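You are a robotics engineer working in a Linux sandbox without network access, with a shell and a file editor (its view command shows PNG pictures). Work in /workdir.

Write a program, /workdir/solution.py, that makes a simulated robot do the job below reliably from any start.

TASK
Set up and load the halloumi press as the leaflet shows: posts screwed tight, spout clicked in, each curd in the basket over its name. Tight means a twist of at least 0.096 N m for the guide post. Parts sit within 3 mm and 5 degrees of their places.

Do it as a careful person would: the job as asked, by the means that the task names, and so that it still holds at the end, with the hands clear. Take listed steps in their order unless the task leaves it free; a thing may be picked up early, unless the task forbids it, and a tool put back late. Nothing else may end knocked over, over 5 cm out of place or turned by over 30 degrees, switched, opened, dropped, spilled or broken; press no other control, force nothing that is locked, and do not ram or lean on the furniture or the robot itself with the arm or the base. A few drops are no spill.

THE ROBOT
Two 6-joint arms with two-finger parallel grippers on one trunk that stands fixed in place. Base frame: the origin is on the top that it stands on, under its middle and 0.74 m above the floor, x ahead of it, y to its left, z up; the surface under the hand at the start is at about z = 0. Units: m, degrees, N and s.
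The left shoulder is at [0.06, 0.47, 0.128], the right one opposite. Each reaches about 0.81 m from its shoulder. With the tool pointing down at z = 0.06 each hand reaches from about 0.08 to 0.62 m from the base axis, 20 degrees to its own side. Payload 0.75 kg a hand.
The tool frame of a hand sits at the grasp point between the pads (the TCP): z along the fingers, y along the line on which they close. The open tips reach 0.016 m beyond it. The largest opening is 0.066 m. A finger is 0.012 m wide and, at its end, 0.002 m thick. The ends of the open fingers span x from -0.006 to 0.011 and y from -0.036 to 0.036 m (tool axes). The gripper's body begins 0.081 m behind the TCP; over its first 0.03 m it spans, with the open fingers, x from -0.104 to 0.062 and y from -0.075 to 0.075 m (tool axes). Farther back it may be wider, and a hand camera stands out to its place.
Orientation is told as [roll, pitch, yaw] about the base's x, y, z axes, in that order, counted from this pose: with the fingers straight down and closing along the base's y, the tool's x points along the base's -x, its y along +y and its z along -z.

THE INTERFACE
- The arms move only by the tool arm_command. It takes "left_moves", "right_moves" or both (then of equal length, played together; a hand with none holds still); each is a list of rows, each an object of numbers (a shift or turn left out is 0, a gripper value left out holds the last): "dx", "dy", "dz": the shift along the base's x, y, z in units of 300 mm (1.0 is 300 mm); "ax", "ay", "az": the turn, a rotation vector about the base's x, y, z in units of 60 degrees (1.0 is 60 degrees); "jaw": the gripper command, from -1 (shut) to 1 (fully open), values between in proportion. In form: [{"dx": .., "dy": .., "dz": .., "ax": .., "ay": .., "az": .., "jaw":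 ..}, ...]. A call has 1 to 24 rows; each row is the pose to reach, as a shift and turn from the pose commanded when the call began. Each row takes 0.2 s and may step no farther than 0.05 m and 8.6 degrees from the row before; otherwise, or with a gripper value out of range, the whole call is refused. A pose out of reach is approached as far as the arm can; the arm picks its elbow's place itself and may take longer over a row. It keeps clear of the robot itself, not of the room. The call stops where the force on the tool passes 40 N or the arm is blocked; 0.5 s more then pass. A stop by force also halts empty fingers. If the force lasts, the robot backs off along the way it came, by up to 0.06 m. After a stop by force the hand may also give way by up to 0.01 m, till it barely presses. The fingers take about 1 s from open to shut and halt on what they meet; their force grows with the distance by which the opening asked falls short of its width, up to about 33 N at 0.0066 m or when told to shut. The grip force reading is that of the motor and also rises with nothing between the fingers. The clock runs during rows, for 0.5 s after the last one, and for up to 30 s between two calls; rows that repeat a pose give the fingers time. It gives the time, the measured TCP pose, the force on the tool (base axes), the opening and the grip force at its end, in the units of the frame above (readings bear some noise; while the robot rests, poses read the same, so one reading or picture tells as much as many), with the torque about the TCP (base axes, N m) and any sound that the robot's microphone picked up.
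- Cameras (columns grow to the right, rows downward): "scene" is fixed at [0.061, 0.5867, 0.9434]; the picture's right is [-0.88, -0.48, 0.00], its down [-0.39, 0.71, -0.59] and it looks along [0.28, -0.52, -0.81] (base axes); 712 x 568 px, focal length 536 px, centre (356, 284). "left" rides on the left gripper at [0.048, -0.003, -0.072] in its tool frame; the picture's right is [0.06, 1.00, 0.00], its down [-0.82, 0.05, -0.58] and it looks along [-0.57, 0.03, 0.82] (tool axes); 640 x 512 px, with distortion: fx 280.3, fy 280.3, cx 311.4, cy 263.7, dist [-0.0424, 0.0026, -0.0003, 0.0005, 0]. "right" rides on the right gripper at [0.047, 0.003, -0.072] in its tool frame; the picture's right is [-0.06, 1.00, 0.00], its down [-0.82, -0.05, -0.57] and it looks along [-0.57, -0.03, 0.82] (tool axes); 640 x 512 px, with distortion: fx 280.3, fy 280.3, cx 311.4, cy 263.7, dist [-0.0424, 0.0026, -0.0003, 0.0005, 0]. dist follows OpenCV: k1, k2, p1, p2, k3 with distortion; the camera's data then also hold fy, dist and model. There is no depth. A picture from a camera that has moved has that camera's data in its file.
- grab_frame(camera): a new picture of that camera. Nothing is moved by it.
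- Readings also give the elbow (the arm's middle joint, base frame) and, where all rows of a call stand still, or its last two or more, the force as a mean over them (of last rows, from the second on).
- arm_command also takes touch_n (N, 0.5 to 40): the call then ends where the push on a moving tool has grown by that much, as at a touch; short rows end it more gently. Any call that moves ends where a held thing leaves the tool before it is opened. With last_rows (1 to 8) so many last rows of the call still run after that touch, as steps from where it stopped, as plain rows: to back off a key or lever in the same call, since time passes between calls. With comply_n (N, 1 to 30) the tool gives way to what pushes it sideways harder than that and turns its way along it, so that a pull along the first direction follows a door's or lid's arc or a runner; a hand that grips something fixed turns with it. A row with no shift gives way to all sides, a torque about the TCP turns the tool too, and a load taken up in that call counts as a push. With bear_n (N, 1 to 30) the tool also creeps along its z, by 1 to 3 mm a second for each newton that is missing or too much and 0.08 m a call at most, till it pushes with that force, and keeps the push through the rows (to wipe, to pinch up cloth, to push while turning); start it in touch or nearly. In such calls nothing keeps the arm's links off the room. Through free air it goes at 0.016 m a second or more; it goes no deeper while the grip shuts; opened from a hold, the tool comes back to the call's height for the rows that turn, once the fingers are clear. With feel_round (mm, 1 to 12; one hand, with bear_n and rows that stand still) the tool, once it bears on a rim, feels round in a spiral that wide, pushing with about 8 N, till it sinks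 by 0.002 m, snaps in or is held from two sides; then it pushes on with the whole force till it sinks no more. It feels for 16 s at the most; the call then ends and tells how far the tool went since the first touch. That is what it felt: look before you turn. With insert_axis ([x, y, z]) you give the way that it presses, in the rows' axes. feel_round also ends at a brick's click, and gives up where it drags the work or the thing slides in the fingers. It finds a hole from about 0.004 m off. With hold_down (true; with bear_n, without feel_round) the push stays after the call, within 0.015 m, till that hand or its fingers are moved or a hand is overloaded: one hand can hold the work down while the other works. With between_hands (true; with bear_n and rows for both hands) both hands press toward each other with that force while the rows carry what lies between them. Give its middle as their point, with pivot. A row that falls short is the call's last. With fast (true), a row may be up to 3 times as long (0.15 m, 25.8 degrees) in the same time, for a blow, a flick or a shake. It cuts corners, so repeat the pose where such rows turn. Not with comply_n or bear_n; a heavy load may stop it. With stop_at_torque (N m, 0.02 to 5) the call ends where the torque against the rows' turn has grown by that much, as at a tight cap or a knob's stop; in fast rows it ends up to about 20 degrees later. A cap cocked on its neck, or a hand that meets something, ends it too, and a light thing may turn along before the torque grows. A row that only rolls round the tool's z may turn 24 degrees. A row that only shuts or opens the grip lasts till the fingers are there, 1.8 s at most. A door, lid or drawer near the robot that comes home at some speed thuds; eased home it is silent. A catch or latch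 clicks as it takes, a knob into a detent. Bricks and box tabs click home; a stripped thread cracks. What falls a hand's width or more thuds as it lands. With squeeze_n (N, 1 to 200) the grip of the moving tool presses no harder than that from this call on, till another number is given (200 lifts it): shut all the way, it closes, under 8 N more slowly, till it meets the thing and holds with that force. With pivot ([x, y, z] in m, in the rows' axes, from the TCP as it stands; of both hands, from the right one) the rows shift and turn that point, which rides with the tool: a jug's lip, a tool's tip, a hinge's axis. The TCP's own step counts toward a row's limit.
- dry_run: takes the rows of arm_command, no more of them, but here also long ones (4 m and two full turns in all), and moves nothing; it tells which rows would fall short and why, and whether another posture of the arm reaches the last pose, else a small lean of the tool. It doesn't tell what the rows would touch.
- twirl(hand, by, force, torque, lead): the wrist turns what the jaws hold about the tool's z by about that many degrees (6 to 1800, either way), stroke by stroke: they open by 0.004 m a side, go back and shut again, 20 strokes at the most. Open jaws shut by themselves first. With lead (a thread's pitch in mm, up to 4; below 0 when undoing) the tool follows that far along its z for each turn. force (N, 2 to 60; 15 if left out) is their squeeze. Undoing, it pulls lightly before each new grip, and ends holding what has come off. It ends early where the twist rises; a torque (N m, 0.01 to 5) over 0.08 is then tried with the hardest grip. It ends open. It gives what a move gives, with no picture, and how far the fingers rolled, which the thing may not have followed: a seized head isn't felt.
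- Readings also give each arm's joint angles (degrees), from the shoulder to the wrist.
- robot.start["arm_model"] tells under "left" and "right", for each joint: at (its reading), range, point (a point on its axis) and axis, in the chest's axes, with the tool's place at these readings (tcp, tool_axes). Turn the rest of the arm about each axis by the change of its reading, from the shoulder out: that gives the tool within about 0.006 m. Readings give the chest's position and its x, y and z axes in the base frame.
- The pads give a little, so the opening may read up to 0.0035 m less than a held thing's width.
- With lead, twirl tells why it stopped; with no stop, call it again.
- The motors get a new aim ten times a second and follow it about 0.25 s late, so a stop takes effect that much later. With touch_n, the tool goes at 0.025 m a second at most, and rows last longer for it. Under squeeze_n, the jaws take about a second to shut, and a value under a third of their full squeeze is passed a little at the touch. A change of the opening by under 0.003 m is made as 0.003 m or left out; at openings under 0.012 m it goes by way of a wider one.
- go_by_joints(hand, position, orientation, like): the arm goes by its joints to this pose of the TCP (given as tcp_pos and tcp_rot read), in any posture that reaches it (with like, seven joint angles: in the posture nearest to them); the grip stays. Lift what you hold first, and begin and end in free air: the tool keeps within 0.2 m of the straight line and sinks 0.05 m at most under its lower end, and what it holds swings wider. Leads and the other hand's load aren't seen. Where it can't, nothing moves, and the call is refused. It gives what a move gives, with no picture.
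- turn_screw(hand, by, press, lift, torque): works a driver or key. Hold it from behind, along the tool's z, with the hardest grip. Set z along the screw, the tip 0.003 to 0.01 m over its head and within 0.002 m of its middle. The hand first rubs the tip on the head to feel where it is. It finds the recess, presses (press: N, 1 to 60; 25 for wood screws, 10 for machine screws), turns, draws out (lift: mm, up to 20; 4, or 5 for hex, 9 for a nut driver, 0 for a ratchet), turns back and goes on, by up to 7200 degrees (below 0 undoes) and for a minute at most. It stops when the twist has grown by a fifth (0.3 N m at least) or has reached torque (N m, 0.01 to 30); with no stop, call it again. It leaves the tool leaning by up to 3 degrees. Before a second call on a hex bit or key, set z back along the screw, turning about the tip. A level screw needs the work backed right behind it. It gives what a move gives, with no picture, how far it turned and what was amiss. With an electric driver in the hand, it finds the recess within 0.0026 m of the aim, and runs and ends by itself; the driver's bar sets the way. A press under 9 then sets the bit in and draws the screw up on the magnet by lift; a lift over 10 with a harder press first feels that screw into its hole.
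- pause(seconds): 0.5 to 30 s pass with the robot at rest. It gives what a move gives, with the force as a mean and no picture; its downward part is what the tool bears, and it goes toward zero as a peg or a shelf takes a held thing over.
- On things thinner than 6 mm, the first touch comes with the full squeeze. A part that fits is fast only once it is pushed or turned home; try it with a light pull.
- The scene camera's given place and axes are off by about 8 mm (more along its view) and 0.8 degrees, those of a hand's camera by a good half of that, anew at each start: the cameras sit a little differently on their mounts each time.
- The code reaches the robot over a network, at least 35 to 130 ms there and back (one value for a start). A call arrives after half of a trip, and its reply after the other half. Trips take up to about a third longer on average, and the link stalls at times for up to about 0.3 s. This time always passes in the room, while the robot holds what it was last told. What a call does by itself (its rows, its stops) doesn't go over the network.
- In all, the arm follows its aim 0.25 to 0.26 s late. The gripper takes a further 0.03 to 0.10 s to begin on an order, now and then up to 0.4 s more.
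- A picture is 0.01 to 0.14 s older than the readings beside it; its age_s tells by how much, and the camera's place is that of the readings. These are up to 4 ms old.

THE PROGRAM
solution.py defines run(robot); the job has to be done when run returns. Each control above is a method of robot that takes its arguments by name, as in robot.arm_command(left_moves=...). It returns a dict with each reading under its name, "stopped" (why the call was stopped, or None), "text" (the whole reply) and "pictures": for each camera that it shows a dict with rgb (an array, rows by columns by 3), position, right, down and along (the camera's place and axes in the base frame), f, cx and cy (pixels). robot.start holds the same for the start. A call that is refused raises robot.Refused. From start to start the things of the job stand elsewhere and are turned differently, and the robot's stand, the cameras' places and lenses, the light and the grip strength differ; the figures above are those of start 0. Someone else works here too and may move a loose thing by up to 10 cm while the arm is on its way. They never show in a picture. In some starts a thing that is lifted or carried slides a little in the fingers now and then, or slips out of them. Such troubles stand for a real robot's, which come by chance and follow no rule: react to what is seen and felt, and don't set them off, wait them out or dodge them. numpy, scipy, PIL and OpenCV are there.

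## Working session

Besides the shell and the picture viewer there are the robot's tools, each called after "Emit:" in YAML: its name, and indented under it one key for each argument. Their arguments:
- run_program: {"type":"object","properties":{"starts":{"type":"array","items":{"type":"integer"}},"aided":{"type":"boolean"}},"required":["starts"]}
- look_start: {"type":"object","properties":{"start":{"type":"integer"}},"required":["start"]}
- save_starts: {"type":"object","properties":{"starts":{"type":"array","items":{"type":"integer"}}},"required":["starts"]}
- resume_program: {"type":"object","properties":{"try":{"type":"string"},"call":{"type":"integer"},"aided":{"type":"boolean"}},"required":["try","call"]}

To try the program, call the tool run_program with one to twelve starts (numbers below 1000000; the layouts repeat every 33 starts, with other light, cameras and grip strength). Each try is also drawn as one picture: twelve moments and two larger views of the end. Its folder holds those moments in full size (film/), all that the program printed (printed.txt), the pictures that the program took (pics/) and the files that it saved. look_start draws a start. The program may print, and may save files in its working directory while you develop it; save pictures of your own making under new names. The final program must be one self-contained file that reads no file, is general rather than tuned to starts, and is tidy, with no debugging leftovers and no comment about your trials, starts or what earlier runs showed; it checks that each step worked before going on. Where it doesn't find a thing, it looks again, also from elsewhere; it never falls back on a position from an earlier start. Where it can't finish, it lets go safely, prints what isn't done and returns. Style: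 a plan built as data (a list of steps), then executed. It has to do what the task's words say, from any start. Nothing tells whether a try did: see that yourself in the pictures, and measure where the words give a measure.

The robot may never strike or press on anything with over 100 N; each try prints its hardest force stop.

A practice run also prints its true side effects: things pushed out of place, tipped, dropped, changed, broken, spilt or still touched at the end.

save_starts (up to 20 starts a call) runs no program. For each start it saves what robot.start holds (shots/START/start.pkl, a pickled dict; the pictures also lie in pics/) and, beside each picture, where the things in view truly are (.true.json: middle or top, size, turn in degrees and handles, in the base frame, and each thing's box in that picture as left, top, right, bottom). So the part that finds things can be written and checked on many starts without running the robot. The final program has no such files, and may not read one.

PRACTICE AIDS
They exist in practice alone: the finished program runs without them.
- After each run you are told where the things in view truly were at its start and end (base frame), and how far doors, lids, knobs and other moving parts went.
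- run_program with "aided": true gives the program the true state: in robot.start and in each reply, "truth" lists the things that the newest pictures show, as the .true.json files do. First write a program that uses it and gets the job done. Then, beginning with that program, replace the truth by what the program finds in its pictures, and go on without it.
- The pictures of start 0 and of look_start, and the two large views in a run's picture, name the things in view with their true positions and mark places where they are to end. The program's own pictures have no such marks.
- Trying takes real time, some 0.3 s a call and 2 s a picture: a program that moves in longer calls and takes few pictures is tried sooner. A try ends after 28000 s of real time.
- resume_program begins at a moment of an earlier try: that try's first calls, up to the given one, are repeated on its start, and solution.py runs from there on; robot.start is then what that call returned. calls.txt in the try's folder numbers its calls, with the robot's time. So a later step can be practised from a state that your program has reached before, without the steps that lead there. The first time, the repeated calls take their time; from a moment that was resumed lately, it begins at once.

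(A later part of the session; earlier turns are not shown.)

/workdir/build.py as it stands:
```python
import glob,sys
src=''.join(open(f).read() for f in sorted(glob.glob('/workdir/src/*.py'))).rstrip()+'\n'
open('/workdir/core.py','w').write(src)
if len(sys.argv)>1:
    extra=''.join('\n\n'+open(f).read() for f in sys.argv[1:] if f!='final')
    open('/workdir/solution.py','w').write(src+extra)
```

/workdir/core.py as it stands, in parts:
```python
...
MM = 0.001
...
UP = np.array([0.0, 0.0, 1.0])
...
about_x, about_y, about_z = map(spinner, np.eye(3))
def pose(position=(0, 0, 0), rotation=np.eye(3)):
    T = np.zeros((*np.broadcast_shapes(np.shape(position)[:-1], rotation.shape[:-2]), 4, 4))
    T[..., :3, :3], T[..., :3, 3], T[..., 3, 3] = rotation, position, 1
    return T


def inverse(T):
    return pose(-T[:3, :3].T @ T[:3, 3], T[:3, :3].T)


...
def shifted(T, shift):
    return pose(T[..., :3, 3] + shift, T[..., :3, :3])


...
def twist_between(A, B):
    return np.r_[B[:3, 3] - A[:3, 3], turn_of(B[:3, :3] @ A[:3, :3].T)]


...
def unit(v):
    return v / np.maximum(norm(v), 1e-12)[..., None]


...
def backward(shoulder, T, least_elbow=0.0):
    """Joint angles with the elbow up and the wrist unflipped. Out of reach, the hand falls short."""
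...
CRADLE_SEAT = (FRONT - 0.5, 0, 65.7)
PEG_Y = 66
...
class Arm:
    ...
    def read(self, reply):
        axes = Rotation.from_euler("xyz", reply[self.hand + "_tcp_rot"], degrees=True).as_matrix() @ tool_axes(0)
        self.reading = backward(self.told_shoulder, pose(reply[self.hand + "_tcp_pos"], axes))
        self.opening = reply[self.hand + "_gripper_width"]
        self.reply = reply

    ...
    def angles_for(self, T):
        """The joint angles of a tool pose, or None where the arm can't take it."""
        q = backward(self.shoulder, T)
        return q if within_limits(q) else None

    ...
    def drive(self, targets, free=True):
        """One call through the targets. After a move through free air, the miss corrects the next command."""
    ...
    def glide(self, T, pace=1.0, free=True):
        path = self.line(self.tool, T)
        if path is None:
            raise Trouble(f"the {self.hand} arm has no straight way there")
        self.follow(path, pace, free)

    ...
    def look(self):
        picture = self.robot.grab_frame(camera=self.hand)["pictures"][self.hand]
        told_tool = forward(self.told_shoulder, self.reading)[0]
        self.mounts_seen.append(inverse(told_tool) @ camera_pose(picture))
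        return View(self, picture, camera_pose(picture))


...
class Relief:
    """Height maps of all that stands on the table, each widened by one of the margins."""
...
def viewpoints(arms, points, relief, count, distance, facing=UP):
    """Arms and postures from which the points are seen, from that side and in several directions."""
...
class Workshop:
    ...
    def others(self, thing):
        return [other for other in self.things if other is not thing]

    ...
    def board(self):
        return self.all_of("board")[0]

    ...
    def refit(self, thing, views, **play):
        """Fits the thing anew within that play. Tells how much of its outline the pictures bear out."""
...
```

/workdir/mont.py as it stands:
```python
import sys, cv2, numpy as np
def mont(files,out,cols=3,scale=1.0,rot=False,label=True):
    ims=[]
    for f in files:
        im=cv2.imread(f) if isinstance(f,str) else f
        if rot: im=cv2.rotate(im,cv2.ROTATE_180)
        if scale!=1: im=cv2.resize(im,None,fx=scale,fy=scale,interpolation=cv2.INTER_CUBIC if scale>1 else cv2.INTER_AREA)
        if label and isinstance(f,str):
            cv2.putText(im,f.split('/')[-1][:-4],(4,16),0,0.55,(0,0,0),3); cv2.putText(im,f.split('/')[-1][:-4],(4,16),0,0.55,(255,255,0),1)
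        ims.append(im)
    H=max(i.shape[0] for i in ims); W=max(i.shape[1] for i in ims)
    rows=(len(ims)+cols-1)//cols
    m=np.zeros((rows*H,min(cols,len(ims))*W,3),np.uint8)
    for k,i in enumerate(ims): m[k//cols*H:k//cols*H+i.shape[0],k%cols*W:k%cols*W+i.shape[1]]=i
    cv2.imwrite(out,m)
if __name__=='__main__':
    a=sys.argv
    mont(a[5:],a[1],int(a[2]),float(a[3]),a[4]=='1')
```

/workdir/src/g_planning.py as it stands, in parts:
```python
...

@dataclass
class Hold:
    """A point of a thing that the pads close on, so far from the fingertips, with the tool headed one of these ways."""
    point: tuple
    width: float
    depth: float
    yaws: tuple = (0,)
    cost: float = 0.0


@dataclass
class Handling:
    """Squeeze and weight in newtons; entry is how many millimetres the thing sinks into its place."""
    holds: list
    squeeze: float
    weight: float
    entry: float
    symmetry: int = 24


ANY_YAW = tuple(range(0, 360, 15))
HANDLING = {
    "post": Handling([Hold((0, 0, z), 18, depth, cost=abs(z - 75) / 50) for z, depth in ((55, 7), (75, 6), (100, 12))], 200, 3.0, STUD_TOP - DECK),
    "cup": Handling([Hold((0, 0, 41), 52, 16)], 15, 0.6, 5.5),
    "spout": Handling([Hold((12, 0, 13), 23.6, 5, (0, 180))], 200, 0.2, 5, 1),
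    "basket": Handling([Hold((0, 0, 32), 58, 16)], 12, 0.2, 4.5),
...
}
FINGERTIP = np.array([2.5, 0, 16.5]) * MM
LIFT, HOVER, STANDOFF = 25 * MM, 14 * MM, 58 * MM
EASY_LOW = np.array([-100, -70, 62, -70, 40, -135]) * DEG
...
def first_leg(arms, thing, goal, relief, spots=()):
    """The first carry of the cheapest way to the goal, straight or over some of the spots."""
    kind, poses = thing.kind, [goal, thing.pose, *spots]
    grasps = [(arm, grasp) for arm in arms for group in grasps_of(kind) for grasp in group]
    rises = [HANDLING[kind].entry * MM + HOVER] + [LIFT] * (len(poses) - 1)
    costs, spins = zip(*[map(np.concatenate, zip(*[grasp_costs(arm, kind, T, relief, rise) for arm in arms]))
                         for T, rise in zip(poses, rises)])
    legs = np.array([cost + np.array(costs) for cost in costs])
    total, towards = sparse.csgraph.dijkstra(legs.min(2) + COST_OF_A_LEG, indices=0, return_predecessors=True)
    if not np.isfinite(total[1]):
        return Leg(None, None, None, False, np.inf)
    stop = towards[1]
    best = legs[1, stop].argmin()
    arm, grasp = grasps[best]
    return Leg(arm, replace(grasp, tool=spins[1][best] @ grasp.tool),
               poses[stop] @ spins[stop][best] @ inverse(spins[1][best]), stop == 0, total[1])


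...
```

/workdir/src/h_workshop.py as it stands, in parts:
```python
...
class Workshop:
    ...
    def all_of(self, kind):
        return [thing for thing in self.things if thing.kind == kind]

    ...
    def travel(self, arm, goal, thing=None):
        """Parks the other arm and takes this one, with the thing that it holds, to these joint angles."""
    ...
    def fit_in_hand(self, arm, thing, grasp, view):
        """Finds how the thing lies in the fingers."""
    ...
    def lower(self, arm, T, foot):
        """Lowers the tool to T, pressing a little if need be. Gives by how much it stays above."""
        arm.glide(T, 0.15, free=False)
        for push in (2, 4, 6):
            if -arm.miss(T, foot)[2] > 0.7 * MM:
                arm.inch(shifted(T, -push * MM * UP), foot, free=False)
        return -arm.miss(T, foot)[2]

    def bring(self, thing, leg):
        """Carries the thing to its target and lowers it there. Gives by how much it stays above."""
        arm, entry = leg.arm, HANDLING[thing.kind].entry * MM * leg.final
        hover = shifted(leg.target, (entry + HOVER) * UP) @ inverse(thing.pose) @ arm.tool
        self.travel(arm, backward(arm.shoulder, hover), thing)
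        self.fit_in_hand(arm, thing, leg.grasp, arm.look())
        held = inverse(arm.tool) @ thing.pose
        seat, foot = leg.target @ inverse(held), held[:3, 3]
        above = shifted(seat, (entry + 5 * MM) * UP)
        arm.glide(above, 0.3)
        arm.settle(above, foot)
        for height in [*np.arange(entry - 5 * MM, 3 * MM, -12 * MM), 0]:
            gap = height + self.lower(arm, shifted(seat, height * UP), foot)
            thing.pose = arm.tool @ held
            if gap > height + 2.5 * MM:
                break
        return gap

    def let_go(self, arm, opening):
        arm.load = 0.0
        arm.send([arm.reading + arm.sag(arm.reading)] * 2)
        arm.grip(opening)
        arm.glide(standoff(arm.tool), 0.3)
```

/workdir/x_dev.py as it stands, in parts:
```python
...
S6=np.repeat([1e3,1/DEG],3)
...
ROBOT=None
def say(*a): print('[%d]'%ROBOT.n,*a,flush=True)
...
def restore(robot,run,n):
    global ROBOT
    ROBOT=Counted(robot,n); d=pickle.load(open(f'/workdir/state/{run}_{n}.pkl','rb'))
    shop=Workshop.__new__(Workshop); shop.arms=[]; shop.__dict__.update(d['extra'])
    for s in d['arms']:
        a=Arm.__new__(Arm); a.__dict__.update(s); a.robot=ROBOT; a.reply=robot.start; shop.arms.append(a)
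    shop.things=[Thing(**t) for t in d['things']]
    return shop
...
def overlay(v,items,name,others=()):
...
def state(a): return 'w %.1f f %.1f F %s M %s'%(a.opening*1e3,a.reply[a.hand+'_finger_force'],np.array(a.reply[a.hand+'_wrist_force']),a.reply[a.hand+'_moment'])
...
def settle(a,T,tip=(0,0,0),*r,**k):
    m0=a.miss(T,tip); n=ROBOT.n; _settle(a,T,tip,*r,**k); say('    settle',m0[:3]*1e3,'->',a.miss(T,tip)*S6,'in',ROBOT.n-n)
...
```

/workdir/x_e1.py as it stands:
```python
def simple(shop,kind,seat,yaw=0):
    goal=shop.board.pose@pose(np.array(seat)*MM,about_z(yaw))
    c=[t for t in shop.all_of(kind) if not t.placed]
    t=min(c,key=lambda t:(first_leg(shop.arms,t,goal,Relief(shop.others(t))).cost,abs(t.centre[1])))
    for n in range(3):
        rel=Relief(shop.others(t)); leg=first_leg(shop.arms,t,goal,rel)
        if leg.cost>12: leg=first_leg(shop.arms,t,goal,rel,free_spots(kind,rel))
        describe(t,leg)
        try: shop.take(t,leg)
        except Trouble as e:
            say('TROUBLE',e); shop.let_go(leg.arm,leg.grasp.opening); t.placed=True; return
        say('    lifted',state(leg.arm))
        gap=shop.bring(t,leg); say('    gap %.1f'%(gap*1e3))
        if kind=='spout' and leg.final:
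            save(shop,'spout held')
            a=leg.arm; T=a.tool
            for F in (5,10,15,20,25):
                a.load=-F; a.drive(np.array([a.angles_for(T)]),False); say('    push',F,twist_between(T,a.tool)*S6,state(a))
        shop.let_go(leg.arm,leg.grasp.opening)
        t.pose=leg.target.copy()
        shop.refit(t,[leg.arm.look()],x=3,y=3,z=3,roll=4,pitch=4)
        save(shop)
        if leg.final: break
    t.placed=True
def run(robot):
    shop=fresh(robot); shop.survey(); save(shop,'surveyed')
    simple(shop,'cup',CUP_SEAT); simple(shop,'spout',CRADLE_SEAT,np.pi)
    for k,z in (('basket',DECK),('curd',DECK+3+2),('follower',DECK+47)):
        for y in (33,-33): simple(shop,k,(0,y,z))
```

```bash
cd /workdir && head -100 runs/015_start0/printed.txt | cut -c1-200
```

```text
[55] SAVED surveyed
[55] cup  [ 286.6 -529.    23. ] right tilt 0/0 pinch [ 0.  0. 41.] cost 4.0 -> [321.5 -47.3   7.5] final
[58]     refit cup found 0.67 moved [-0.3 -0.2  0.  -0.  -0.   0. ]
[59]     settle [ 0.5 -0.6 -0.2] -> [ 0.5 -0.6 -0.2 -0.1 -0.3  0.1] in 0
[61]     settle [ 0.1  1.2 -1.3] -> [-0.5 -0.2 -0.5 -0.4  0.1 -0. ] in 1
[62]     grip w 48.1 f 12.8 F [-0.9 -0.2  1.1] M [0.02, -0.02, 0.03]
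[64]     fit_in_hand cup found 0.74 moved [-0.3 -0.  -1.7  0.2  0.2  0. ]
[64]     lifted w 48.1 f 12.1 F [-1.5  0.  -0.8] M [0.05, 0.03, -0.01]
[68]     fit_in_hand cup found 0.81 moved [ 0.3  0.1  0.2  0.1 -0.2  0. ]
[70]     settle [-0.6 -1.1 -0.8] -> [ 0.3  0.2 -0.5  0.  -0.1 -0.2] in 1
[71]     lower [-0.  -0.4 -0.3 -0.1  0.   0.1] in 1 w 47.7 f 16.2 F [2.3 3.3 0.8] M [-0.12, 0.05, -0.02]
[71]     gap 0.3
[75]     refit cup found 0.94 moved [-0.1  0.4  1.5 -0.1 -0.4 -0. ]
[75] SAVED 
[75] spout  [186.5  63.8   8. ] right tilt 8/8 pinch [12.  0. 13.] cost 8.1 -> [376.5 -46.9  65.7] final
[80]     refit spout found 0.83 moved [ 0.1  0.2  0.  -0.  -0.   0.1]
[82]     settle [-0.6  0.   1.2] -> [-0.2 -0.3  0.8 -0.  -0.  -0.1] in 1
[84]     settle [ 0.1 -1.1 -3.5] -> [ 0.8 -0.  -0.4  0.2 -0.3 -0.1] in 1
[85]     grip w 22.9 f 32.7 F [ 0.  -4.9  0.2] M [0.12, 0.02, 0.01]
[87]     fit_in_hand spout found 0.71 moved [ 0.5  0.  -1.2  0.  -0.8 -0.2]
[87]     lifted w 22.9 f 33.2 F [-0.1 -2.  -1.8] M [0.12, 0.01, -0.05]
[90]     fit_in_hand spout found 0.77 moved [-0.5  0.2  0.2  0.3 -0.7 -0. ]
[98]     settle [ 0.  -1.9 -9.9] -> [ 2.7 -2.3 -0.4  0.3 -0.1 -0.3] in 7
[102]     lower [ 2.6 -3.3 -9.5 -0.6  0.3 -0.3] in 4 w 22.9 f 33.1 F [-7.5 -4.2 21. ] M [-0.52, -0.03, -0.27]
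[102]     gap 9.5
[102] SAVED spout held
[103]     push 5 [0. 0. 0. 0. 0. 0.] w 22.9 f 32.9 F [-5.6 -5.4 10.8] M [-0.08, 0.03, -0.02]
[104]     push 10 [-0.  -0.  -0.   0.   0.  -0.1] w 22.9 f 33.5 F [-4.2 -2.  14.2] M [-0.36, -0.1, -0.12]
[105]     push 15 [-0.1 -0.1  0.  -0.  -0.   0.2] w 22.9 f 33.2 F [-8.4 -8.8 17. ] M [-0.06, -0.23, -0.05]
[106]     push 20 [-0.5  0.2 -0.4 -0.1  0.3 -0. ] w 22.9 f 33.5 F [-2.6  0.1 24.3] M [-0.36, -0.03, -0.08]
[107]     push 25 [-4.4  2.6 -3.5 -0.1  0.8  0.4] w 22.9 f 33.0 F [-8.9 -8.9 19.6] M [0.32, 0.16, 0.0]
[111]     refit spout found 0.43 moved [-1.6  3.7  0.7  2.7 -0.6 -0. ]
[111] SAVED 
[111] basket  [287.4 265.4  17.9] left tilt 24/24 pinch [-0. -0. 32.] cost 5.0 -> [426.3 -13.6  86. ] final
[116]     refit basket found 0.47 moved [-0.2 -0.   0.   0.  -0.   0. ]
[117]     settle [-0.5 -0.  -0.2] -> [-0.5 -0.  -0.2 -0.1 -0.1  0.3] in 0
[119]     settle [-0.4  0.9 -1.6] -> [-0.1  0.1 -0.5 -0.3 -0.1 -0. ] in 1
[120]     grip w 54.0 f 9.9 F [0.2 0.  0.2] M [-0.08, 0.05, -0.05]
[122]     fit_in_hand basket found 0.58 moved [-0.7  0.4 -0.6 -0.3 -1.4  0.1]
[122]     lifted w 53.6 f 9.3 F [-0.3  1.8 -2.4] M [-0.16, 0.05, -0.06]
[126]     fit_in_hand basket found 0.58 moved [ 1.2 -0.1 -0.4  0.7  0.7 -0.3]
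[128]     settle [0.9 0.6 0.3] -> [-0.3 -0.2 -0.  -0.1  0.2 -0.1] in 1
[129]     lower [ 0.5  0.2 -0.5  0.1 -0.1 -0. ] in 1 w 53.6 f 10.2 F [ 0.5 -0.8 -1.3] M [0.07, -0.03, 0.05]
[129]     gap 0.5
[133]     refit basket found 0.60 moved [-0.9  0.   0.8 -0.8  0.4  0. ]
[133] SAVED 
[133] basket  [171.6 240.2  17.9] left tilt 32/32 pinch [ 0.  0. 32.] cost 6.8 -> [426.7 -79.6  86. ] final
[136]     refit basket found 0.54 moved [-0.3 -0.9  0.  -0.   0.  -0. ]
[137]     settle [0.5 0.4 0.5] -> [0.5 0.4 0.5 0.1 0.1 0.3] in 0
[138]     settle [-0.3  0.1 -1.5] -> [-0.3  0.1 -1.5 -0.1 -0.1  0.2] in 0
[139]     grip w 54.4 f 10.0 F [ 1.6 -2.2 -1.1] M [-0.06, -0.02, 0.03]
[141]     fit_in_hand basket found 0.64 moved [ 0.3  0.1 -0.3 -0.3  1.4  0.2]
[141]     lifted w 54.4 f 10.0 F [-2.2  1.5 -0.7] M [0.01, -0.05, -0.04]
[145]     fit_in_hand basket found 0.59 moved [ 2.3  0.1 -2.   0.8 -2.  -0.4]
[147]     settle [ 1.2  0.  -1.5] -> [-0.3  0.1 -0.3  0.   0.1 -0.4] in 1
[148]     lower [-0.2 -1.5 -0.2 -0.3  0.2  0.1] in 1 w 53.6 f 9.5 F [-4.5  5.3 -2.7] M [-0.09, -0.07, -0.06]
[148]     gap 0.2
[152]     refit basket found 0.65 moved [ 0.6  0.1 -0.  -1.4  0.3  0. ]
[152] SAVED 
[152] curd  [ 278.  -384.7   22. ] right tilt 24/24 pinch [ 0. -0. 42.] cost 5.6 -> [426.3 -13.6  91. ] final
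[157]     refit curd found 0.55 moved [-0.1  1.3  0.  -0.   0.  -0. ]
[159]     settle [-1.2  0.1  1.4] -> [-0.3  0.   0.7 -0.3 -0.1 -0.3] in 1
[162]     settle [-0.3  0.9 -0.9] -> [-0.6  0.  -0.5 -0.3  0.  -0. ] in 2
[163]     grip w 47.7 f 2.9 F [-2.1  1.4  0.7] M [-0.01, -0.07, -0.05]
[165]     fit_in_hand curd found 0.66 moved [ 0.8 -0.3 -1.6  0.4 -0.4 -0.2]
[165]     lifted w 47.7 f 2.9 F [-1.   1.4 -0.5] M [-0.06, -0.04, -0.06]
[168]     fit_in_hand curd found 0.63 moved [ 0.   0.1  0.2 -0.2 -0.2  0. ]
[172]     settle [1.2 1.9 3.2] -> [ 0.1  0.4  0.1 -0.2  0.   0.2] in 3
[174]     lower [-0.2  0.4  0.  -0.   0.  -0.1] in 2 w 47.7 f 2.6 F [1.5 2.1 0.6] M [-0.15, 0.06, 0.01]
[176]     lower [ 1.4  0.9  1.1  0.1 -0.2 -0.1] in 2 w 47.7 f 2.9 F [-3.  -4.6 -2.5] M [0.04, -0.07, 0.02]
[177]     lower [ 0.6  1.2  0.2  0.1 -0.1  0.1] in 1 w 47.7 f 3.0 F [-3.1 -3.  -2.4] M [0.05, -0.07, -0.01]
[179]     lower [-0.4 -1.   0.2 -0.2  0.1 -0.2] in 2 w 47.7 f 2.4 F [ 3.5  3.5 -0.1] M [0.0, -0.06, 0.08]
[179]     gap -0.2
[183]     refit curd found 0.67 moved [-1.  -0.7  0.2  0.3 -0.3 -0. ]
[183] SAVED 
[183] curd  [ 161.6 -301.3   22. ] right tilt 16/16 pinch [-0.  0. 42.] cost 5.1 -> [426.7 -79.6  91. ] final
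[186]     refit curd found 0.70 moved [ 0.6 -0.3  0.  -0.  -0.  -0. ]
[187]     settle [-0.1 -0.4 -0.2] -> [-0.1 -0.4 -0.2  0.  -0.  -0. ] in 0
[188]     settle [ 0.1 -0.  -1.9] -> [ 0.1 -0.  -1.9  0.  -0.1 -0.1] in 0
[189]     grip w 47.7 f 3.0 F [ 1.3  1.6 -0.7] M [0.08, -0.02, 0.05]
[191]     fit_in_hand curd found 0.71 moved [ 0.1  0.4 -0.7 -0.4 -1.3  0.2]
[191]     lifted w 47.7 f 3.0 F [ 0.2 -1.3 -2.2] M [-0.04, 0.06, -0.04]
[194]     fit_in_hand curd found 0.72 moved [ 0.4 -0.2  0.1  0.   0.1  0. ]
[196]     settle [ 0.7 -0.8 -0.7] -> [ 0.6 -0.1  0.6  0.2 -0.2  0.1] in 1
[197]     lower [ 0.6  1.2  1.1  0.4 -0.1 -0.2] in 1 w 47.7 f 2.9 F [-5.5 -6.3 -4.5] M [0.09, 0.0, 0.05]
[198]     lower [ 0.2  1.3 -0.   0.3  0.  -0. ] in 1 w 47.7 f 2.8 F [-1.9 -2.  -1.7] M [-0.04, 0.13, -0.04]
[200]     lower [ 0.6 -0.2  1.8  0.1 -0.2  0. ] in 2 w 47.7 f 2.9 F [-0.9 -1.5 -2.3] M [-0.08, 0.04, -0.06]
[202]     lower [-0.9 -0.   0.9  0.2  0.  -0. ] in 2 w 47.7 f 2.9 F [-2.6 -2.8 -2.7] M [0.13, -0.02, 0.0]
[202]     gap -0.9
[206]     refit curd found 0.65 moved [ 0.1 -0.5  1.2 -0.1 -1.1 -0. ]
[206] SAVED 
[206] follower  [441.1 327.5  15. ] left tilt 32/32 pinch [ 0. -0. 23.] cost 5.5 -> [426.3 -13.6 133. ] final
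[212]     refit follower found 0.85 moved [-0.8 -1.4 -0.   0.  -0.  -0. ]
[213]     settle [0.5 0.1 0.3] -> [ 0.5  0.1  0.3  0.1 -0.   0.2] in 0
[215]     settle [ 0.4 -0.5 -1.8] -> [-0.5 -0.1 -0.3  0.2  0.2 -0.1] in 1
[216]     grip w 16.6 f 19.1 F [0.1 0.1 0.4] M [0.01, 0.11, -0.01]
[218]     fit_in_hand follower found 0.82 moved [-0.7  0.3  0.4 -0.2  0.3  0.2]
[218]     lifted w 16.6 f 18.7 F [ 1.5  0.1 -1.3] M [0.09, -0.1, 0.04]
[221]     fit_in_hand follower found 0.64 moved [ 0.3  0.2 -0.3  0.1  2.7 -0.1]
[226]     settle [ 0.1 -0.9  3.9] -> [ 0.6  0.2 -0.5 -0.1 -0.2  0.2] in 4
```

View /workdir/runs/015_start0/film.png

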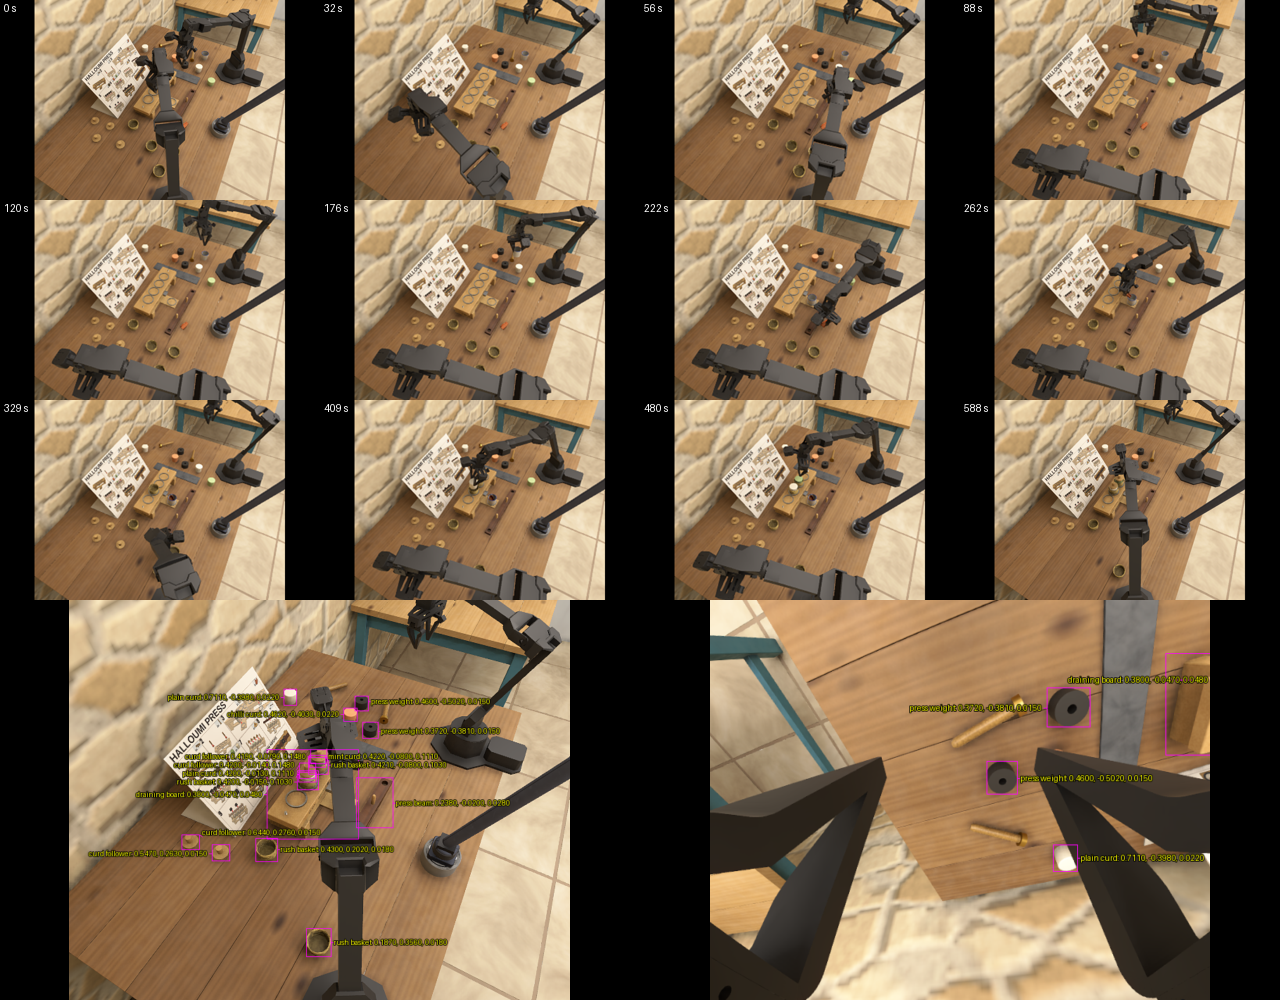

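```bash
cd /workdir/runs/015_start0 && ls ov | head -20 | tr '\n' ' '; python3 ../../mont.py ../../v/m.png 3 1 0 ov/0080* ov/0087* ov/0090* ov/0111* ov/0075* ov/0126*
```

```text
0058_cup_refit.jpg 0064_cup_fit_in_hand.jpg 0068_cup_fit_in_hand.jpg 0075_cup_refit.jpg 0080_spout_refit.jpg 0087_spout_fit_in_hand.jpg 0090_spout_fit_in_hand.jpg 0111_spout_refit.jpg 0116_basket_refit.jpg 0122_basket_fit_in_hand.jpg 0126_basket_fit_in_hand.jpg 0133_basket_refit.jpg 0136_basket_refit.jpg 0141_basket_fit_in_hand.jpg 0145_basket_fit_in_hand.jpg 0152_basket_refit.jpg 0157_curd_refit.jpg 0165_curd_fit_in_hand.jpg 0168_curd_fit_in_hand.jpg 0183_curd_refit.jpg 
```

View /workdir/v/m.png

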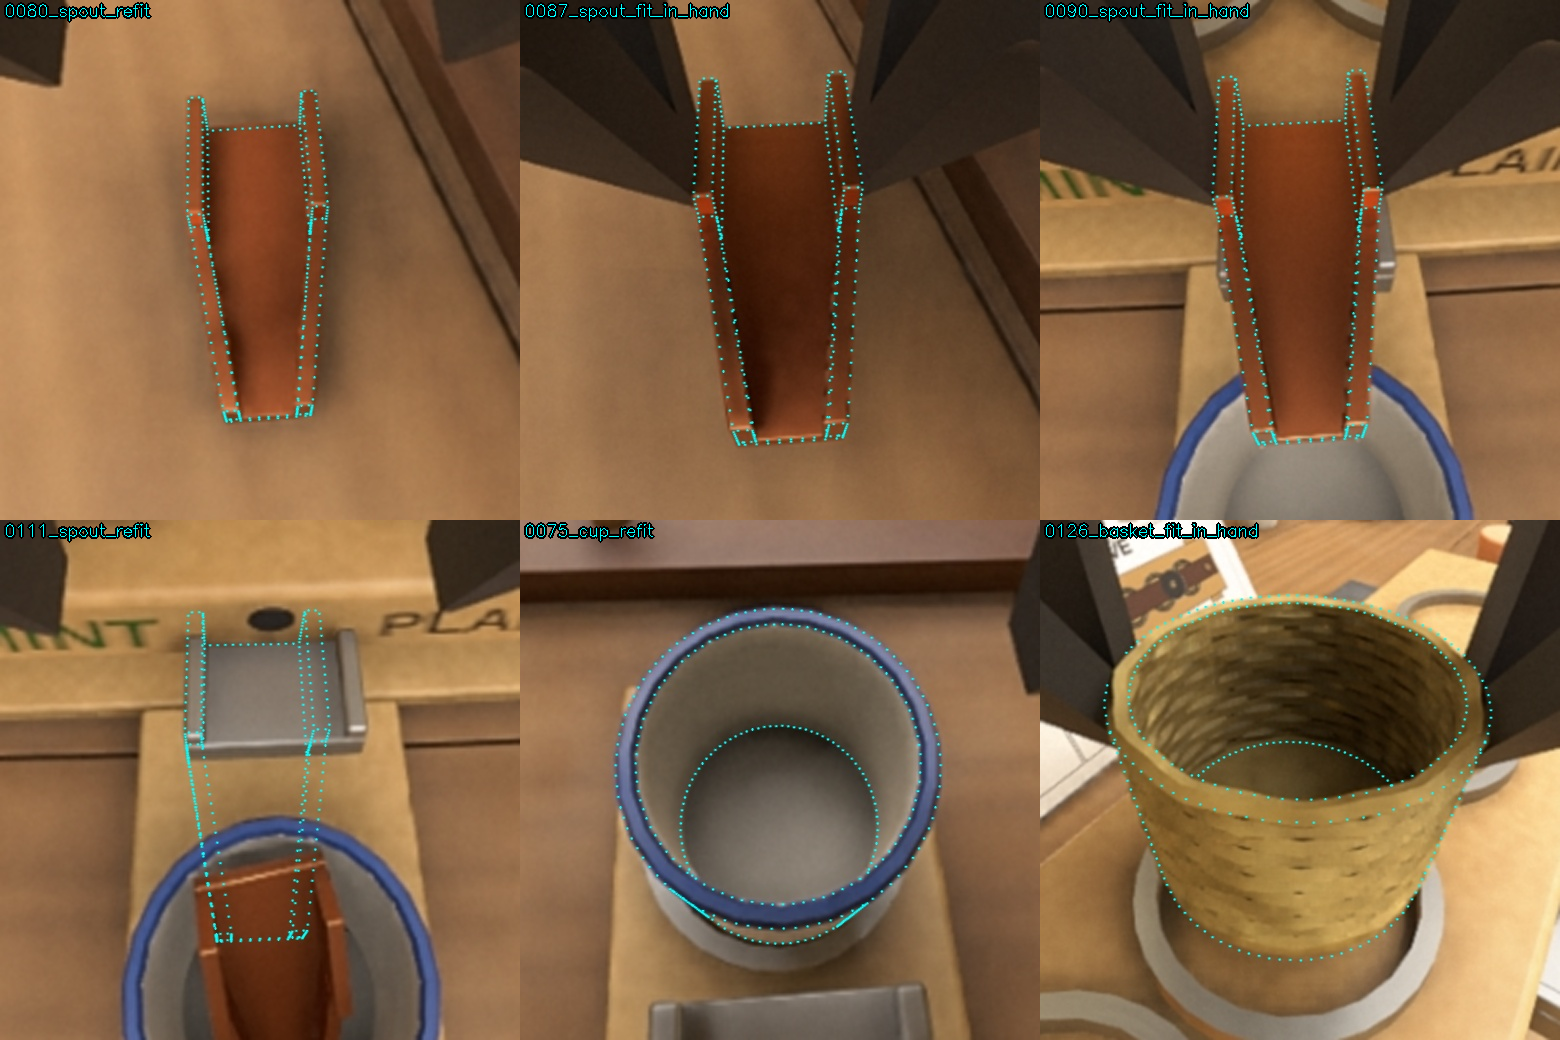

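```bash
cd /workdir && python3 - <<'E'
s=open('src/g_planning.py').read()
old=s[s.index("@dataclass\nclass Handling:"):s.index("FINGERTIP =")]
new='''@dataclass
class Handling:
    """Squeeze and weight are in newtons. The gates are the heights over its place, in millimetres, at which
    the thing has to be well aimed. It comes down at a slant along its own x, and looks alike in so many turns."""
    holds: list
    squeeze: float
    weight: float
    gates: tuple
    slant: float = 0.0
    symmetry: int = 24


ANY_YAW = tuple(range(0, 360, 15))
HANDLING = {
    "post": Handling([Hold((0, 0, 55), 18, 7), Hold((0, 0, 100), 18, 12)], 200, 3.0, (14,)),
    "cup": Handling([Hold((0, 0, 41), 50, 12)], 10, 0.6, (10,)),
    "spout": Handling([Hold((12, 0, 13), 23.6, 5, (0, 180))], 200, 0.2, (26, 9), 0.12, 1),
    "basket": Handling([Hold((0, 0, 32), 56, 12)], 12, 0.2, (9,)),
    "curd": Handling([Hold((0, 0, 42), 48, 7)], 5, 0.7, (38, 6)),
    "follower": Handling([Hold((0, 0, 23), 17.5, 9)], 20, 0.15, (5,)),
    "beam": Handling([*[Hold((0, y, 12), 36, 7, (90, 270), abs(y) / 30) for y in (-40, -20, 0, 20, 40)],
                      *[Hold((0, y, 38), 12, 14, ANY_YAW, 3) for y in (-PEG_Y, PEG_Y)]], 200, 1.2, (53,), symmetry=2),
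    "weight": Handling([Hold((0, 0, 22), 50, 12)], 200, 4.0, (44,)),
}
'''
s=s.replace(old,new).replace("LIFT, HOVER, STANDOFF = 25 * MM, 14 * MM, 58 * MM","LIFT, HOVER, STANDOFF = 25 * MM, 10 * MM, 58 * MM").replace("HANDLING[kind].entry * MM + HOVER","HANDLING[kind].gates[0] * MM + HOVER")
open('src/g_planning.py','w').write(s)
s=open('src/h_workshop.py').read()
old=s[s.index("    def bring(self"):s.index("    def let_go(")]
new='''    def bring(self, thing, leg):
        """Carries the thing to its target and lowers it there. Gives by how much it stays above."""
        arm, handling = leg.arm, HANDLING[thing.kind]
        gates = np.array(handling.gates if leg.final else [5]) * MM
        way = UP + handling.slant * leg.target[:3, 0]
        hover = shifted(leg.target, (gates[0] + HOVER) * way) @ inverse(thing.pose) @ arm.tool
        self.travel(arm, backward(arm.shoulder, hover), thing)
        self.fit_in_hand(arm, thing, leg.grasp, arm.look())
        held = inverse(arm.tool) @ thing.pose
        seat, foot = leg.target @ inverse(held), held[:3, 3]
        arm.glide(shifted(seat, gates[0] * way), 0.3)
        for gate, next_gate in zip(gates, [*gates[1:], 0]):
            arm.settle(shifted(seat, gate * way), foot, 0.7 * MM)
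            for height in [*np.arange(gate - 10 * MM, next_gate + 3 * MM, -12 * MM), next_gate]:
                gap = height + self.lower(arm, shifted(seat, height * way), foot)
                thing.pose = arm.tool @ held
                if gap > height + 2.5 * MM:
                    return gap
        return gap

'''
s=s.replace(old,new)
open('src/h_workshop.py','w').write(s)
s=open('x_e1.py').read()
s=s[:s.index("def run(robot):")]
s=s.replace("say('    push',F,twist_between(T,a.tool)*S6,state(a))","say('    push',F,twist_between(T,a.tool)*S6,state(a),{k:v for k,v in a.reply.items() if not k.startswith(('left','right','chest','text','pic'))})")
open('x_simple.py','w').write(s)
open('x_e1.py','w').write('''
def run(robot):
    shop=restore(robot,'015_start0',75); shop.all_of('cup')[0].placed=True
    simple(shop,'spout',CRADLE_SEAT,np.pi)
''')
E
python3 build.py x_dev.py x_simple.py x_e1.py && python3 -c "import solution"; sed -n 73,77p runs/015_start0/calls.txt
```

```text
73 193.8 s arm_command
74 197.2 s arm_command
75 197.3 s grab_frame
76 199.3 s arm_command
77 203.2 s arm_command
```

Emit:
resume_program:
  try: "015_start0"
  call: 75

```text
start 0: the program ran to its end; ended at 261 s after 32 calls; force stops 0; side effects: none; picture: runs/016_start0/film.png
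truly, at the start (base frame, m): draining board middle [0.38, -0.047, 0.048], turned -90.0 degrees; whey cup middle [0.281, -0.529, 0.023], turned 87.0 degrees; rush basket middle [0.28, 0.264, 0.018], turned 64.0 degrees; plain curd middle [0.272, -0.384, 0.022], turned 71.0 degrees; curd follower middle [0.547, 0.263, 0.015], turned 32.0 degrees; rush basket middle [0.165, 0.239, 0.018], turned 116.0 degrees; mint curd middle [0.156, -0.302, 0.022], turned -140.0 degrees; curd follower middle [0.433, 0.327, 0.015], turned -145.0 degrees; rush basket middle [0.187, 0.356, 0.018], turned -160.0 degrees; plain curd middle [0.711, -0.398, 0.022], turned -105.0 degrees; curd follower middle [0.644, 0.276, 0.015], turned -104.0 degrees; rush basket middle [0.43, 0.202, 0.018], turned 147.0 degrees; chilli curd middle [0.462, -0.403, 0.022], turned -178.0 degrees; curd follower middle [0.567, 0.356, 0.015], turned -12.0 degrees; press beam middle [0.238, -0.02, 0.028], turned -92.0 degrees; press weight middle [0.46, -0.502, 0.015], turned 145.0 degrees
truly, at the end (base frame, m): draining board middle [0.38, -0.047, 0.048], turned -90.0 degrees; whey cup middle [0.315, -0.046, 0.031], turned -166.0 degrees; rush basket middle [0.28, 0.264, 0.018], turned 64.0 degrees; plain curd middle [0.272, -0.384, 0.022], turned 71.0 degrees; curd follower middle [0.547, 0.263, 0.015], turned 32.0 degrees; rush basket middle [0.165, 0.239, 0.018], turned 116.0 degrees; mint curd middle [0.156, -0.302, 0.022], turned -140.0 degrees; curd follower middle [0.433, 0.327, 0.015], turned -145.0 degrees; rush basket middle [0.187, 0.356, 0.018], turned -160.0 degrees; plain curd middle [0.711, -0.398, 0.022], turned -105.0 degrees; curd follower middle [0.644, 0.276, 0.015], turned -104.0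 degrees; rush basket middle [0.43, 0.202, 0.018], turned 147.0 degrees; chilli curd middle [0.462, -0.403, 0.022], turned -178.0 degrees; curd follower middle [0.567, 0.356, 0.015], turned -12.0 degrees; press beam middle [0.238, -0.02, 0.028], turned -92.0 degrees; press weight middle [0.46, -0.502, 0.015], turned 145.0 degrees
[75] spout  [186.5  63.8   8. ] right tilt 8/8 pinch [12.  0. 13.] cost 8.1 -> [376.5 -46.9  65.7] final
[80]     refit spout found 0.80 moved [ 0.1  0.1  0.  -0.   0.   0.2]
[81]     settle [-0.1 -0.6  0.3] -> [-0.1 -0.6  0.3 -0.  -0.1  0.1] in 0
[83]     settle [ 0.4  1.1 -1. ] -> [-0.7 -0.6  0.4 -0.   0.2 -0. ] in 1
[84]     grip w 22.9 f 32.7 F [-0.2 -3.3 -0.1] M [0.1, -0.04, 0.02]
[86]     fit_in_hand spout found 0.70 moved [-0.1 -0.2 -1.3 -0.3  0.1 -0.1]
[86]     lifted w 22.9 f 32.9 F [ 0.3  4.3 -1.1] M [-0.13, 0.0, -0.1]
[89]     fit_in_hand spout found 0.73 moved [-0.5  0.2  0.6 -0.1  0.2 -0. ]
[91]     settle [-0.9 -1.6 -2.1] -> [-0.1  0.1  0.3  0.3 -0.  -0.1] in 1
[92]     lower [ 1.1 -1.3 -0.5 -0.1 -0.  -0.2] in 1 w 22.9 f 33.1 F [ 0.3  2.1 -0.5] M [-0.07, -0.03, -0.1]
[93]     lower [ 0.6 -0.7  0.2 -0.1 -0.1 -0.1] in 1 w 22.9 f 33.2 F [ 1.1  2.6 -1.9] M [0.1, -0.08, -0.04]
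[94]     settle [ 0.6 -0.7  0.2] -> [ 0.  -0.7 -0.3 -0.1  0.1 -0.2] in 1
[98]     lower [ 0.7 -0.2 -3.2  0.3  0.5  0.2] in 4 w 22.9 f 33.0 F [-4.8 -6.4  3.5] M [0.11, 0.01, -0.05]
[98]     gap 3.2
[98] SAVED spout held
[99]     push 5 [-0.2 -0.3  0.2 -0.1  0.  -0.2] w 22.9 f 32.8 F [0.1 0.5 2.7] M [0.05, 0.05, -0.16] {'stopped': None, 'time': 248.5}
[100]     push 10 [-0.1 -0.2 -0.  -0.   0.  -0.1] w 22.9 f 32.1 F [0.  1.  6.4] M [0.13, 0.1, 0.1] {'stopped': None, 'time': 250.1}
[101]     push 15 [-0.1 -0.1 -0.1 -0.   0.  -0.2] w 22.9 f 33.2 F [ 1.5  3.4 11.1] M [-0.03, 0.17, -0.1] {'stopped': None, 'time': 251.7}
[102]     push 20 [-0.3 -0.1 -0.2  0.   0.1 -0.2] w 22.9 f 33.3 F [ 0.8  0.8 12.3] M [0.05, -0.06, -0.07] {'stopped': None, 'time': 253.4}
[103]     push 25 [-0.2 -0.2 -0.3  0.   0.1 -0.2] w 22.9 f 32.7 F [ 0.2 -1.5 14.7] M [0.08, 0.02, -0.02] {'stopped': None, 'time': 255.0}
[107]     refit spout found 0.66 moved [-1.   0.6  1.4  2.3 -0.7 -0. ]
[107] SAVED
```

```bash
cd /workdir/runs/016_start0 && ls ov pics | tr '\n' ' '; python3 ../../mont.py ../../v/m.png 2 1.4 0 ov/0089* ov/0107*
```

```text
ov: 0080_spout_refit.jpg 0086_spout_fit_in_hand.jpg 0089_spout_fit_in_hand.jpg 0107_spout_refit.jpg  pics: 096_right.json 096_right.png 102_right.json 102_right.png 109_right.json 109_right.png 112_right.json 112_right.png 133_right.json 133_right.png 
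```

View /workdir/v/m.png

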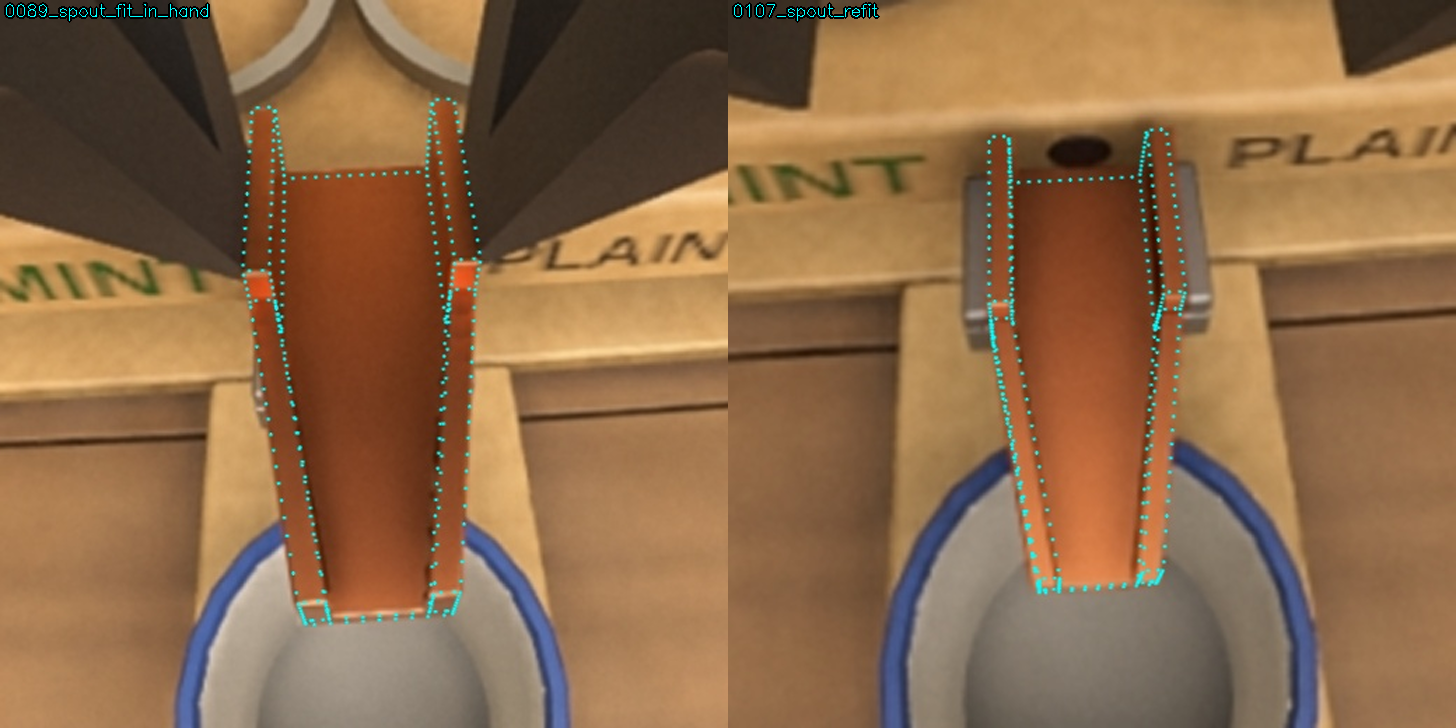

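```bash
cd /workdir && cat > x_e1.py <<'E'
def run(robot):
    shop=restore(robot,'016_start0',98)
    a=shop.arms[1]; T=a.tool; t=shop.all_of('spout')[0]
    for F in (20,30,35,40,45,50):
        a.load=-F
        try: a.drive(np.array([a.angles_for(T)]),False)
        except Trouble as e: say(e); break
        say('    push',F,twist_between(T,a.tool)*S6,state(a))
    print(a.reply['text'])
    shop.let_go(a,.045)
    t.pose=shop.board.pose@pose(np.array(CRADLE_SEAT)*MM,about_z(np.pi))
    shop.refit(t,[a.look()],x=3,y=3,z=3,roll=4,pitch=4)
E
python3 build.py x_dev.py x_simple.py x_e1.py; head -3 runs/016_start0/calls.txt; tail -2 runs/016_start0/calls.txt
```

```text
1 3.8 s arm_command
2 7.7 s arm_command
3 12.5 s arm_command
106 261.1 s arm_command
107 261.2 s grab_frame
```

Emit:
resume_program:
  try: "016_start0"
  call: 98

```text
start 0: the program crashed; ended at 257 s after 7 calls; force stops 0; side effects: hp spout is still touched; picture: runs/017_start0/film.png
truly, at the start (base frame, m): draining board middle [0.38, -0.047, 0.048], turned -90.0 degrees; whey cup middle [0.281, -0.529, 0.023], turned 87.0 degrees; rush basket middle [0.28, 0.264, 0.018], turned 64.0 degrees; plain curd middle [0.272, -0.384, 0.022], turned 71.0 degrees; curd follower middle [0.547, 0.263, 0.015], turned 32.0 degrees; rush basket middle [0.165, 0.239, 0.018], turned 116.0 degrees; mint curd middle [0.156, -0.302, 0.022], turned -140.0 degrees; curd follower middle [0.433, 0.327, 0.015], turned -145.0 degrees; rush basket middle [0.187, 0.356, 0.018], turned -160.0 degrees; plain curd middle [0.711, -0.398, 0.022], turned -105.0 degrees; curd follower middle [0.644, 0.276, 0.015], turned -104.0 degrees; rush basket middle [0.43, 0.202, 0.018], turned 147.0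 degrees; chilli curd middle [0.462, -0.403, 0.022], turned -178.0 degrees; curd follower middle [0.567, 0.356, 0.015], turned -12.0 degrees; press beam middle [0.238, -0.02, 0.028], turned -92.0 degrees; press weight middle [0.46, -0.502, 0.015], turned 145.0 degrees
truly, at the end (base frame, m): draining board middle [0.38, -0.047, 0.048], turned -90.0 degrees; whey cup middle [0.315, -0.046, 0.031], turned -166.0 degrees; rush basket middle [0.28, 0.264, 0.018], turned 64.0 degrees; plain curd middle [0.272, -0.384, 0.022], turned 71.0 degrees; curd follower middle [0.547, 0.263, 0.015], turned 32.0 degrees; rush basket middle [0.165, 0.239, 0.018], turned 116.0 degrees; mint curd middle [0.156, -0.302, 0.022], turned -140.0 degrees; curd follower middle [0.433, 0.327, 0.015], turned -145.0 degrees; rush basket middle [0.187, 0.356, 0.018], turned -160.0 degrees; plain curd middle [0.711, -0.398, 0.022], turned -105.0 degrees; curd follower middle [0.644, 0.276, 0.015], turned -104.0 degrees; rush basket middle [0.43, 0.202, 0.018], turned 147.0 degrees; chilli curd middle [0.462, -0.403, 0.022], turned -178.0 degrees; curd follower middle [0.567, 0.356, 0.015], turned -12.0 degrees; press beam middle [0.238, -0.02, 0.028], turned -92.0 degrees; press weight middle [0.46, -0.502, 0.015], turned 145.0 degrees
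1.1 -1.4 14.1] M [0.28, 0.0, -0.04]
[100]     push 30 [ 0.8  0.4  2.3  0.4 -0.2 -0.1] w 22.9 f 32.9 F [-2.1 -3.1 19.6] M [0.36, 0.0, 0.01]
[101]     push 35 [ 0.8  0.7  1.3  0.4 -0.2 -0.1] w 22.9 f 33.3 F [ 2.5  3.2 26.4] M [0.19, 0.05, 0.01]
[102]     push 40 [ 0.8  0.9  0.1  0.   0.  -0.2] w 22.9 f 33.5 F [ 2.5  4.4 28. ] M [0.29, 0.13, 0.0]
[103]     push 45 [ 0.8  0.8  0.   0.3  0.  -0.4] w 22.9 f 33.1 F [-3.1 -5.  26.4] M [0.51, -0.12, -0.08]
[104]     push 50 [ 0.8  0.7 -0.1  0.4 -0.1 -0.2] w 22.9 f 32.9 F [-2.1 -4.4 30.4] M [0.49, -0.04, 0.03]
time: 256.6
left_tcp_pos: [0.3008, 0.5341, 0.3005]
left_tcp_rot: [-0.1, -0.1, 15.0]
left_wrist_force: [-0.1, -1.2, 0.0]
left_moment: [-0.02, 0.02, 0.01]
left_gripper_width: 0.0659
left_finger_force: 0.1
left_joint angles: [-15.0, -19.3, 0.0, 96.0, 0.1, 103.3, 0.0]
left_elbow: [0.019, 0.459, 0.4309]
right_tcp_pos: [0.3615, -0.0495, 0.0905]
right_tcp_rot: [-1.8, -8.9, -0.1]
right_wrist_force: [-2.1, -4.4, 30.4]
right_moment: [0.49, -0.04, 0.03]
right_gripper_width: 0.0229
right_finger_force: 32.9
right_joint angles: [57.6, 32.5, 0.0, 69.2, -8.7, 75.2, 59.8]
right_elbow: [0.173, -0.2911, 0.3492]
right joints allow a turn about the tool's z of: [110.0, -230.0]
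chest position: [-0.0001, 0.0, 0.1281]
chest axes: [[1.0, 0.0, 0.0004], [0.0, 1.0, 0.0], [-0.0004, 0.0, 1.0]]
Traceback (most recent call last):
  File "solution.py", line 1415, in run
    shop.let_go(a,.045)
    ~~~~~~~~~~~^^^^^^^^
  File "solution.py", line 1303, in let_go
    arm.send([arm.reading + arm.sag(arm.reading)] * 2)
    ~~~~~~~~^^^^^^^^^^^^^^^^^^^^^^^^^^^^^^^^^^^^^^^^^^
  File "solution.py", line 1360, in send
    _send(a,c,**o); txt=a.reply['text']
    ~~~~~^^^^^^^^^
  File "solution.py", line 544, in send
    self.read(self.robot.arm_command(**{self.hand + "_moves": rows}, **options))
              ~~~~~~~~~~~~~~~~~~~~~~^^^^^^^^^^^^^^^^^^^^^^^^^^^^^^^^^^^^^^^^^^^
  File "solution.py", line 1319, in g
    s.__dict__['n']+=1; return f(*a,**kw)
                               ~^^^^^^^^^
Refused: row 1 steps farther than a row can; nothing moved
```

```bash
cd /workdir && head -3 runs/017_start0/printed.txt; cat >> x_dev.py <<'E'
def truth(a,*names):
    r=ROBOT.grab_frame(camera=a.hand); tr=r.get('truth',[])
    if isinstance(tr,dict): tr=tr.get('things',tr)
    for t in tr:
        if any(n in t['name'] for n in names): say('    TRUTH',{k:v for k,v in t.items() if k!='box'})
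E
cat > x_e1.py <<'E'
def run(robot):
    shop=restore(robot,'016_start0',98)
    a=shop.arms[1]; T=a.tool; t=shop.all_of('spout')[0]
    truth(a,'spout','board')
    say('mine',t.centre*1e3,shop.board.centre*1e3)
    shop.let_go(a,.045)
    truth(a,'spout','board')
    t.pose=shop.board.pose@pose(np.array(CRADLE_SEAT)*MM,about_z(np.pi))
    rel=Relief(shop.things); views=[]
    for f in ([-1,.9,.5],[-1,-.9,.5]):
        for arm,q in viewpoints(shop.arms,(t.centre+[-.01,0,.01])[None],rel,1,.12,unit(np.array(f))):
            shop.travel(arm,q); views.append(arm.look())
    shop.refit(t,views,x=3,y=3,z=3,roll=4,pitch=4)
    for i,v in enumerate(views): overlay(v,[(t.shape,t.pose)],'s%d'%i,shop.others(t))
E
python3 build.py x_dev.py x_simple.py x_e1.py
```

```text
[99]     push 20 [ 0.6  1.3  3.6  0.5 -0.2 -0.1] w 22.9 f 33.0 F [-1.1 -1.4 14.1] M [0.28, 0.0, -0.04]
[100]     push 30 [ 0.8  0.4  2.3  0.4 -0.2 -0.1] w 22.9 f 32.9 F [-2.1 -3.1 19.6] M [0.36, 0.0, 0.01]
[101]     push 35 [ 0.8  0.7  1.3  0.4 -0.2 -0.1] w 22.9 f 33.3 F [ 2.5  3.2 26.4] M [0.19, 0.05, 0.01]
```

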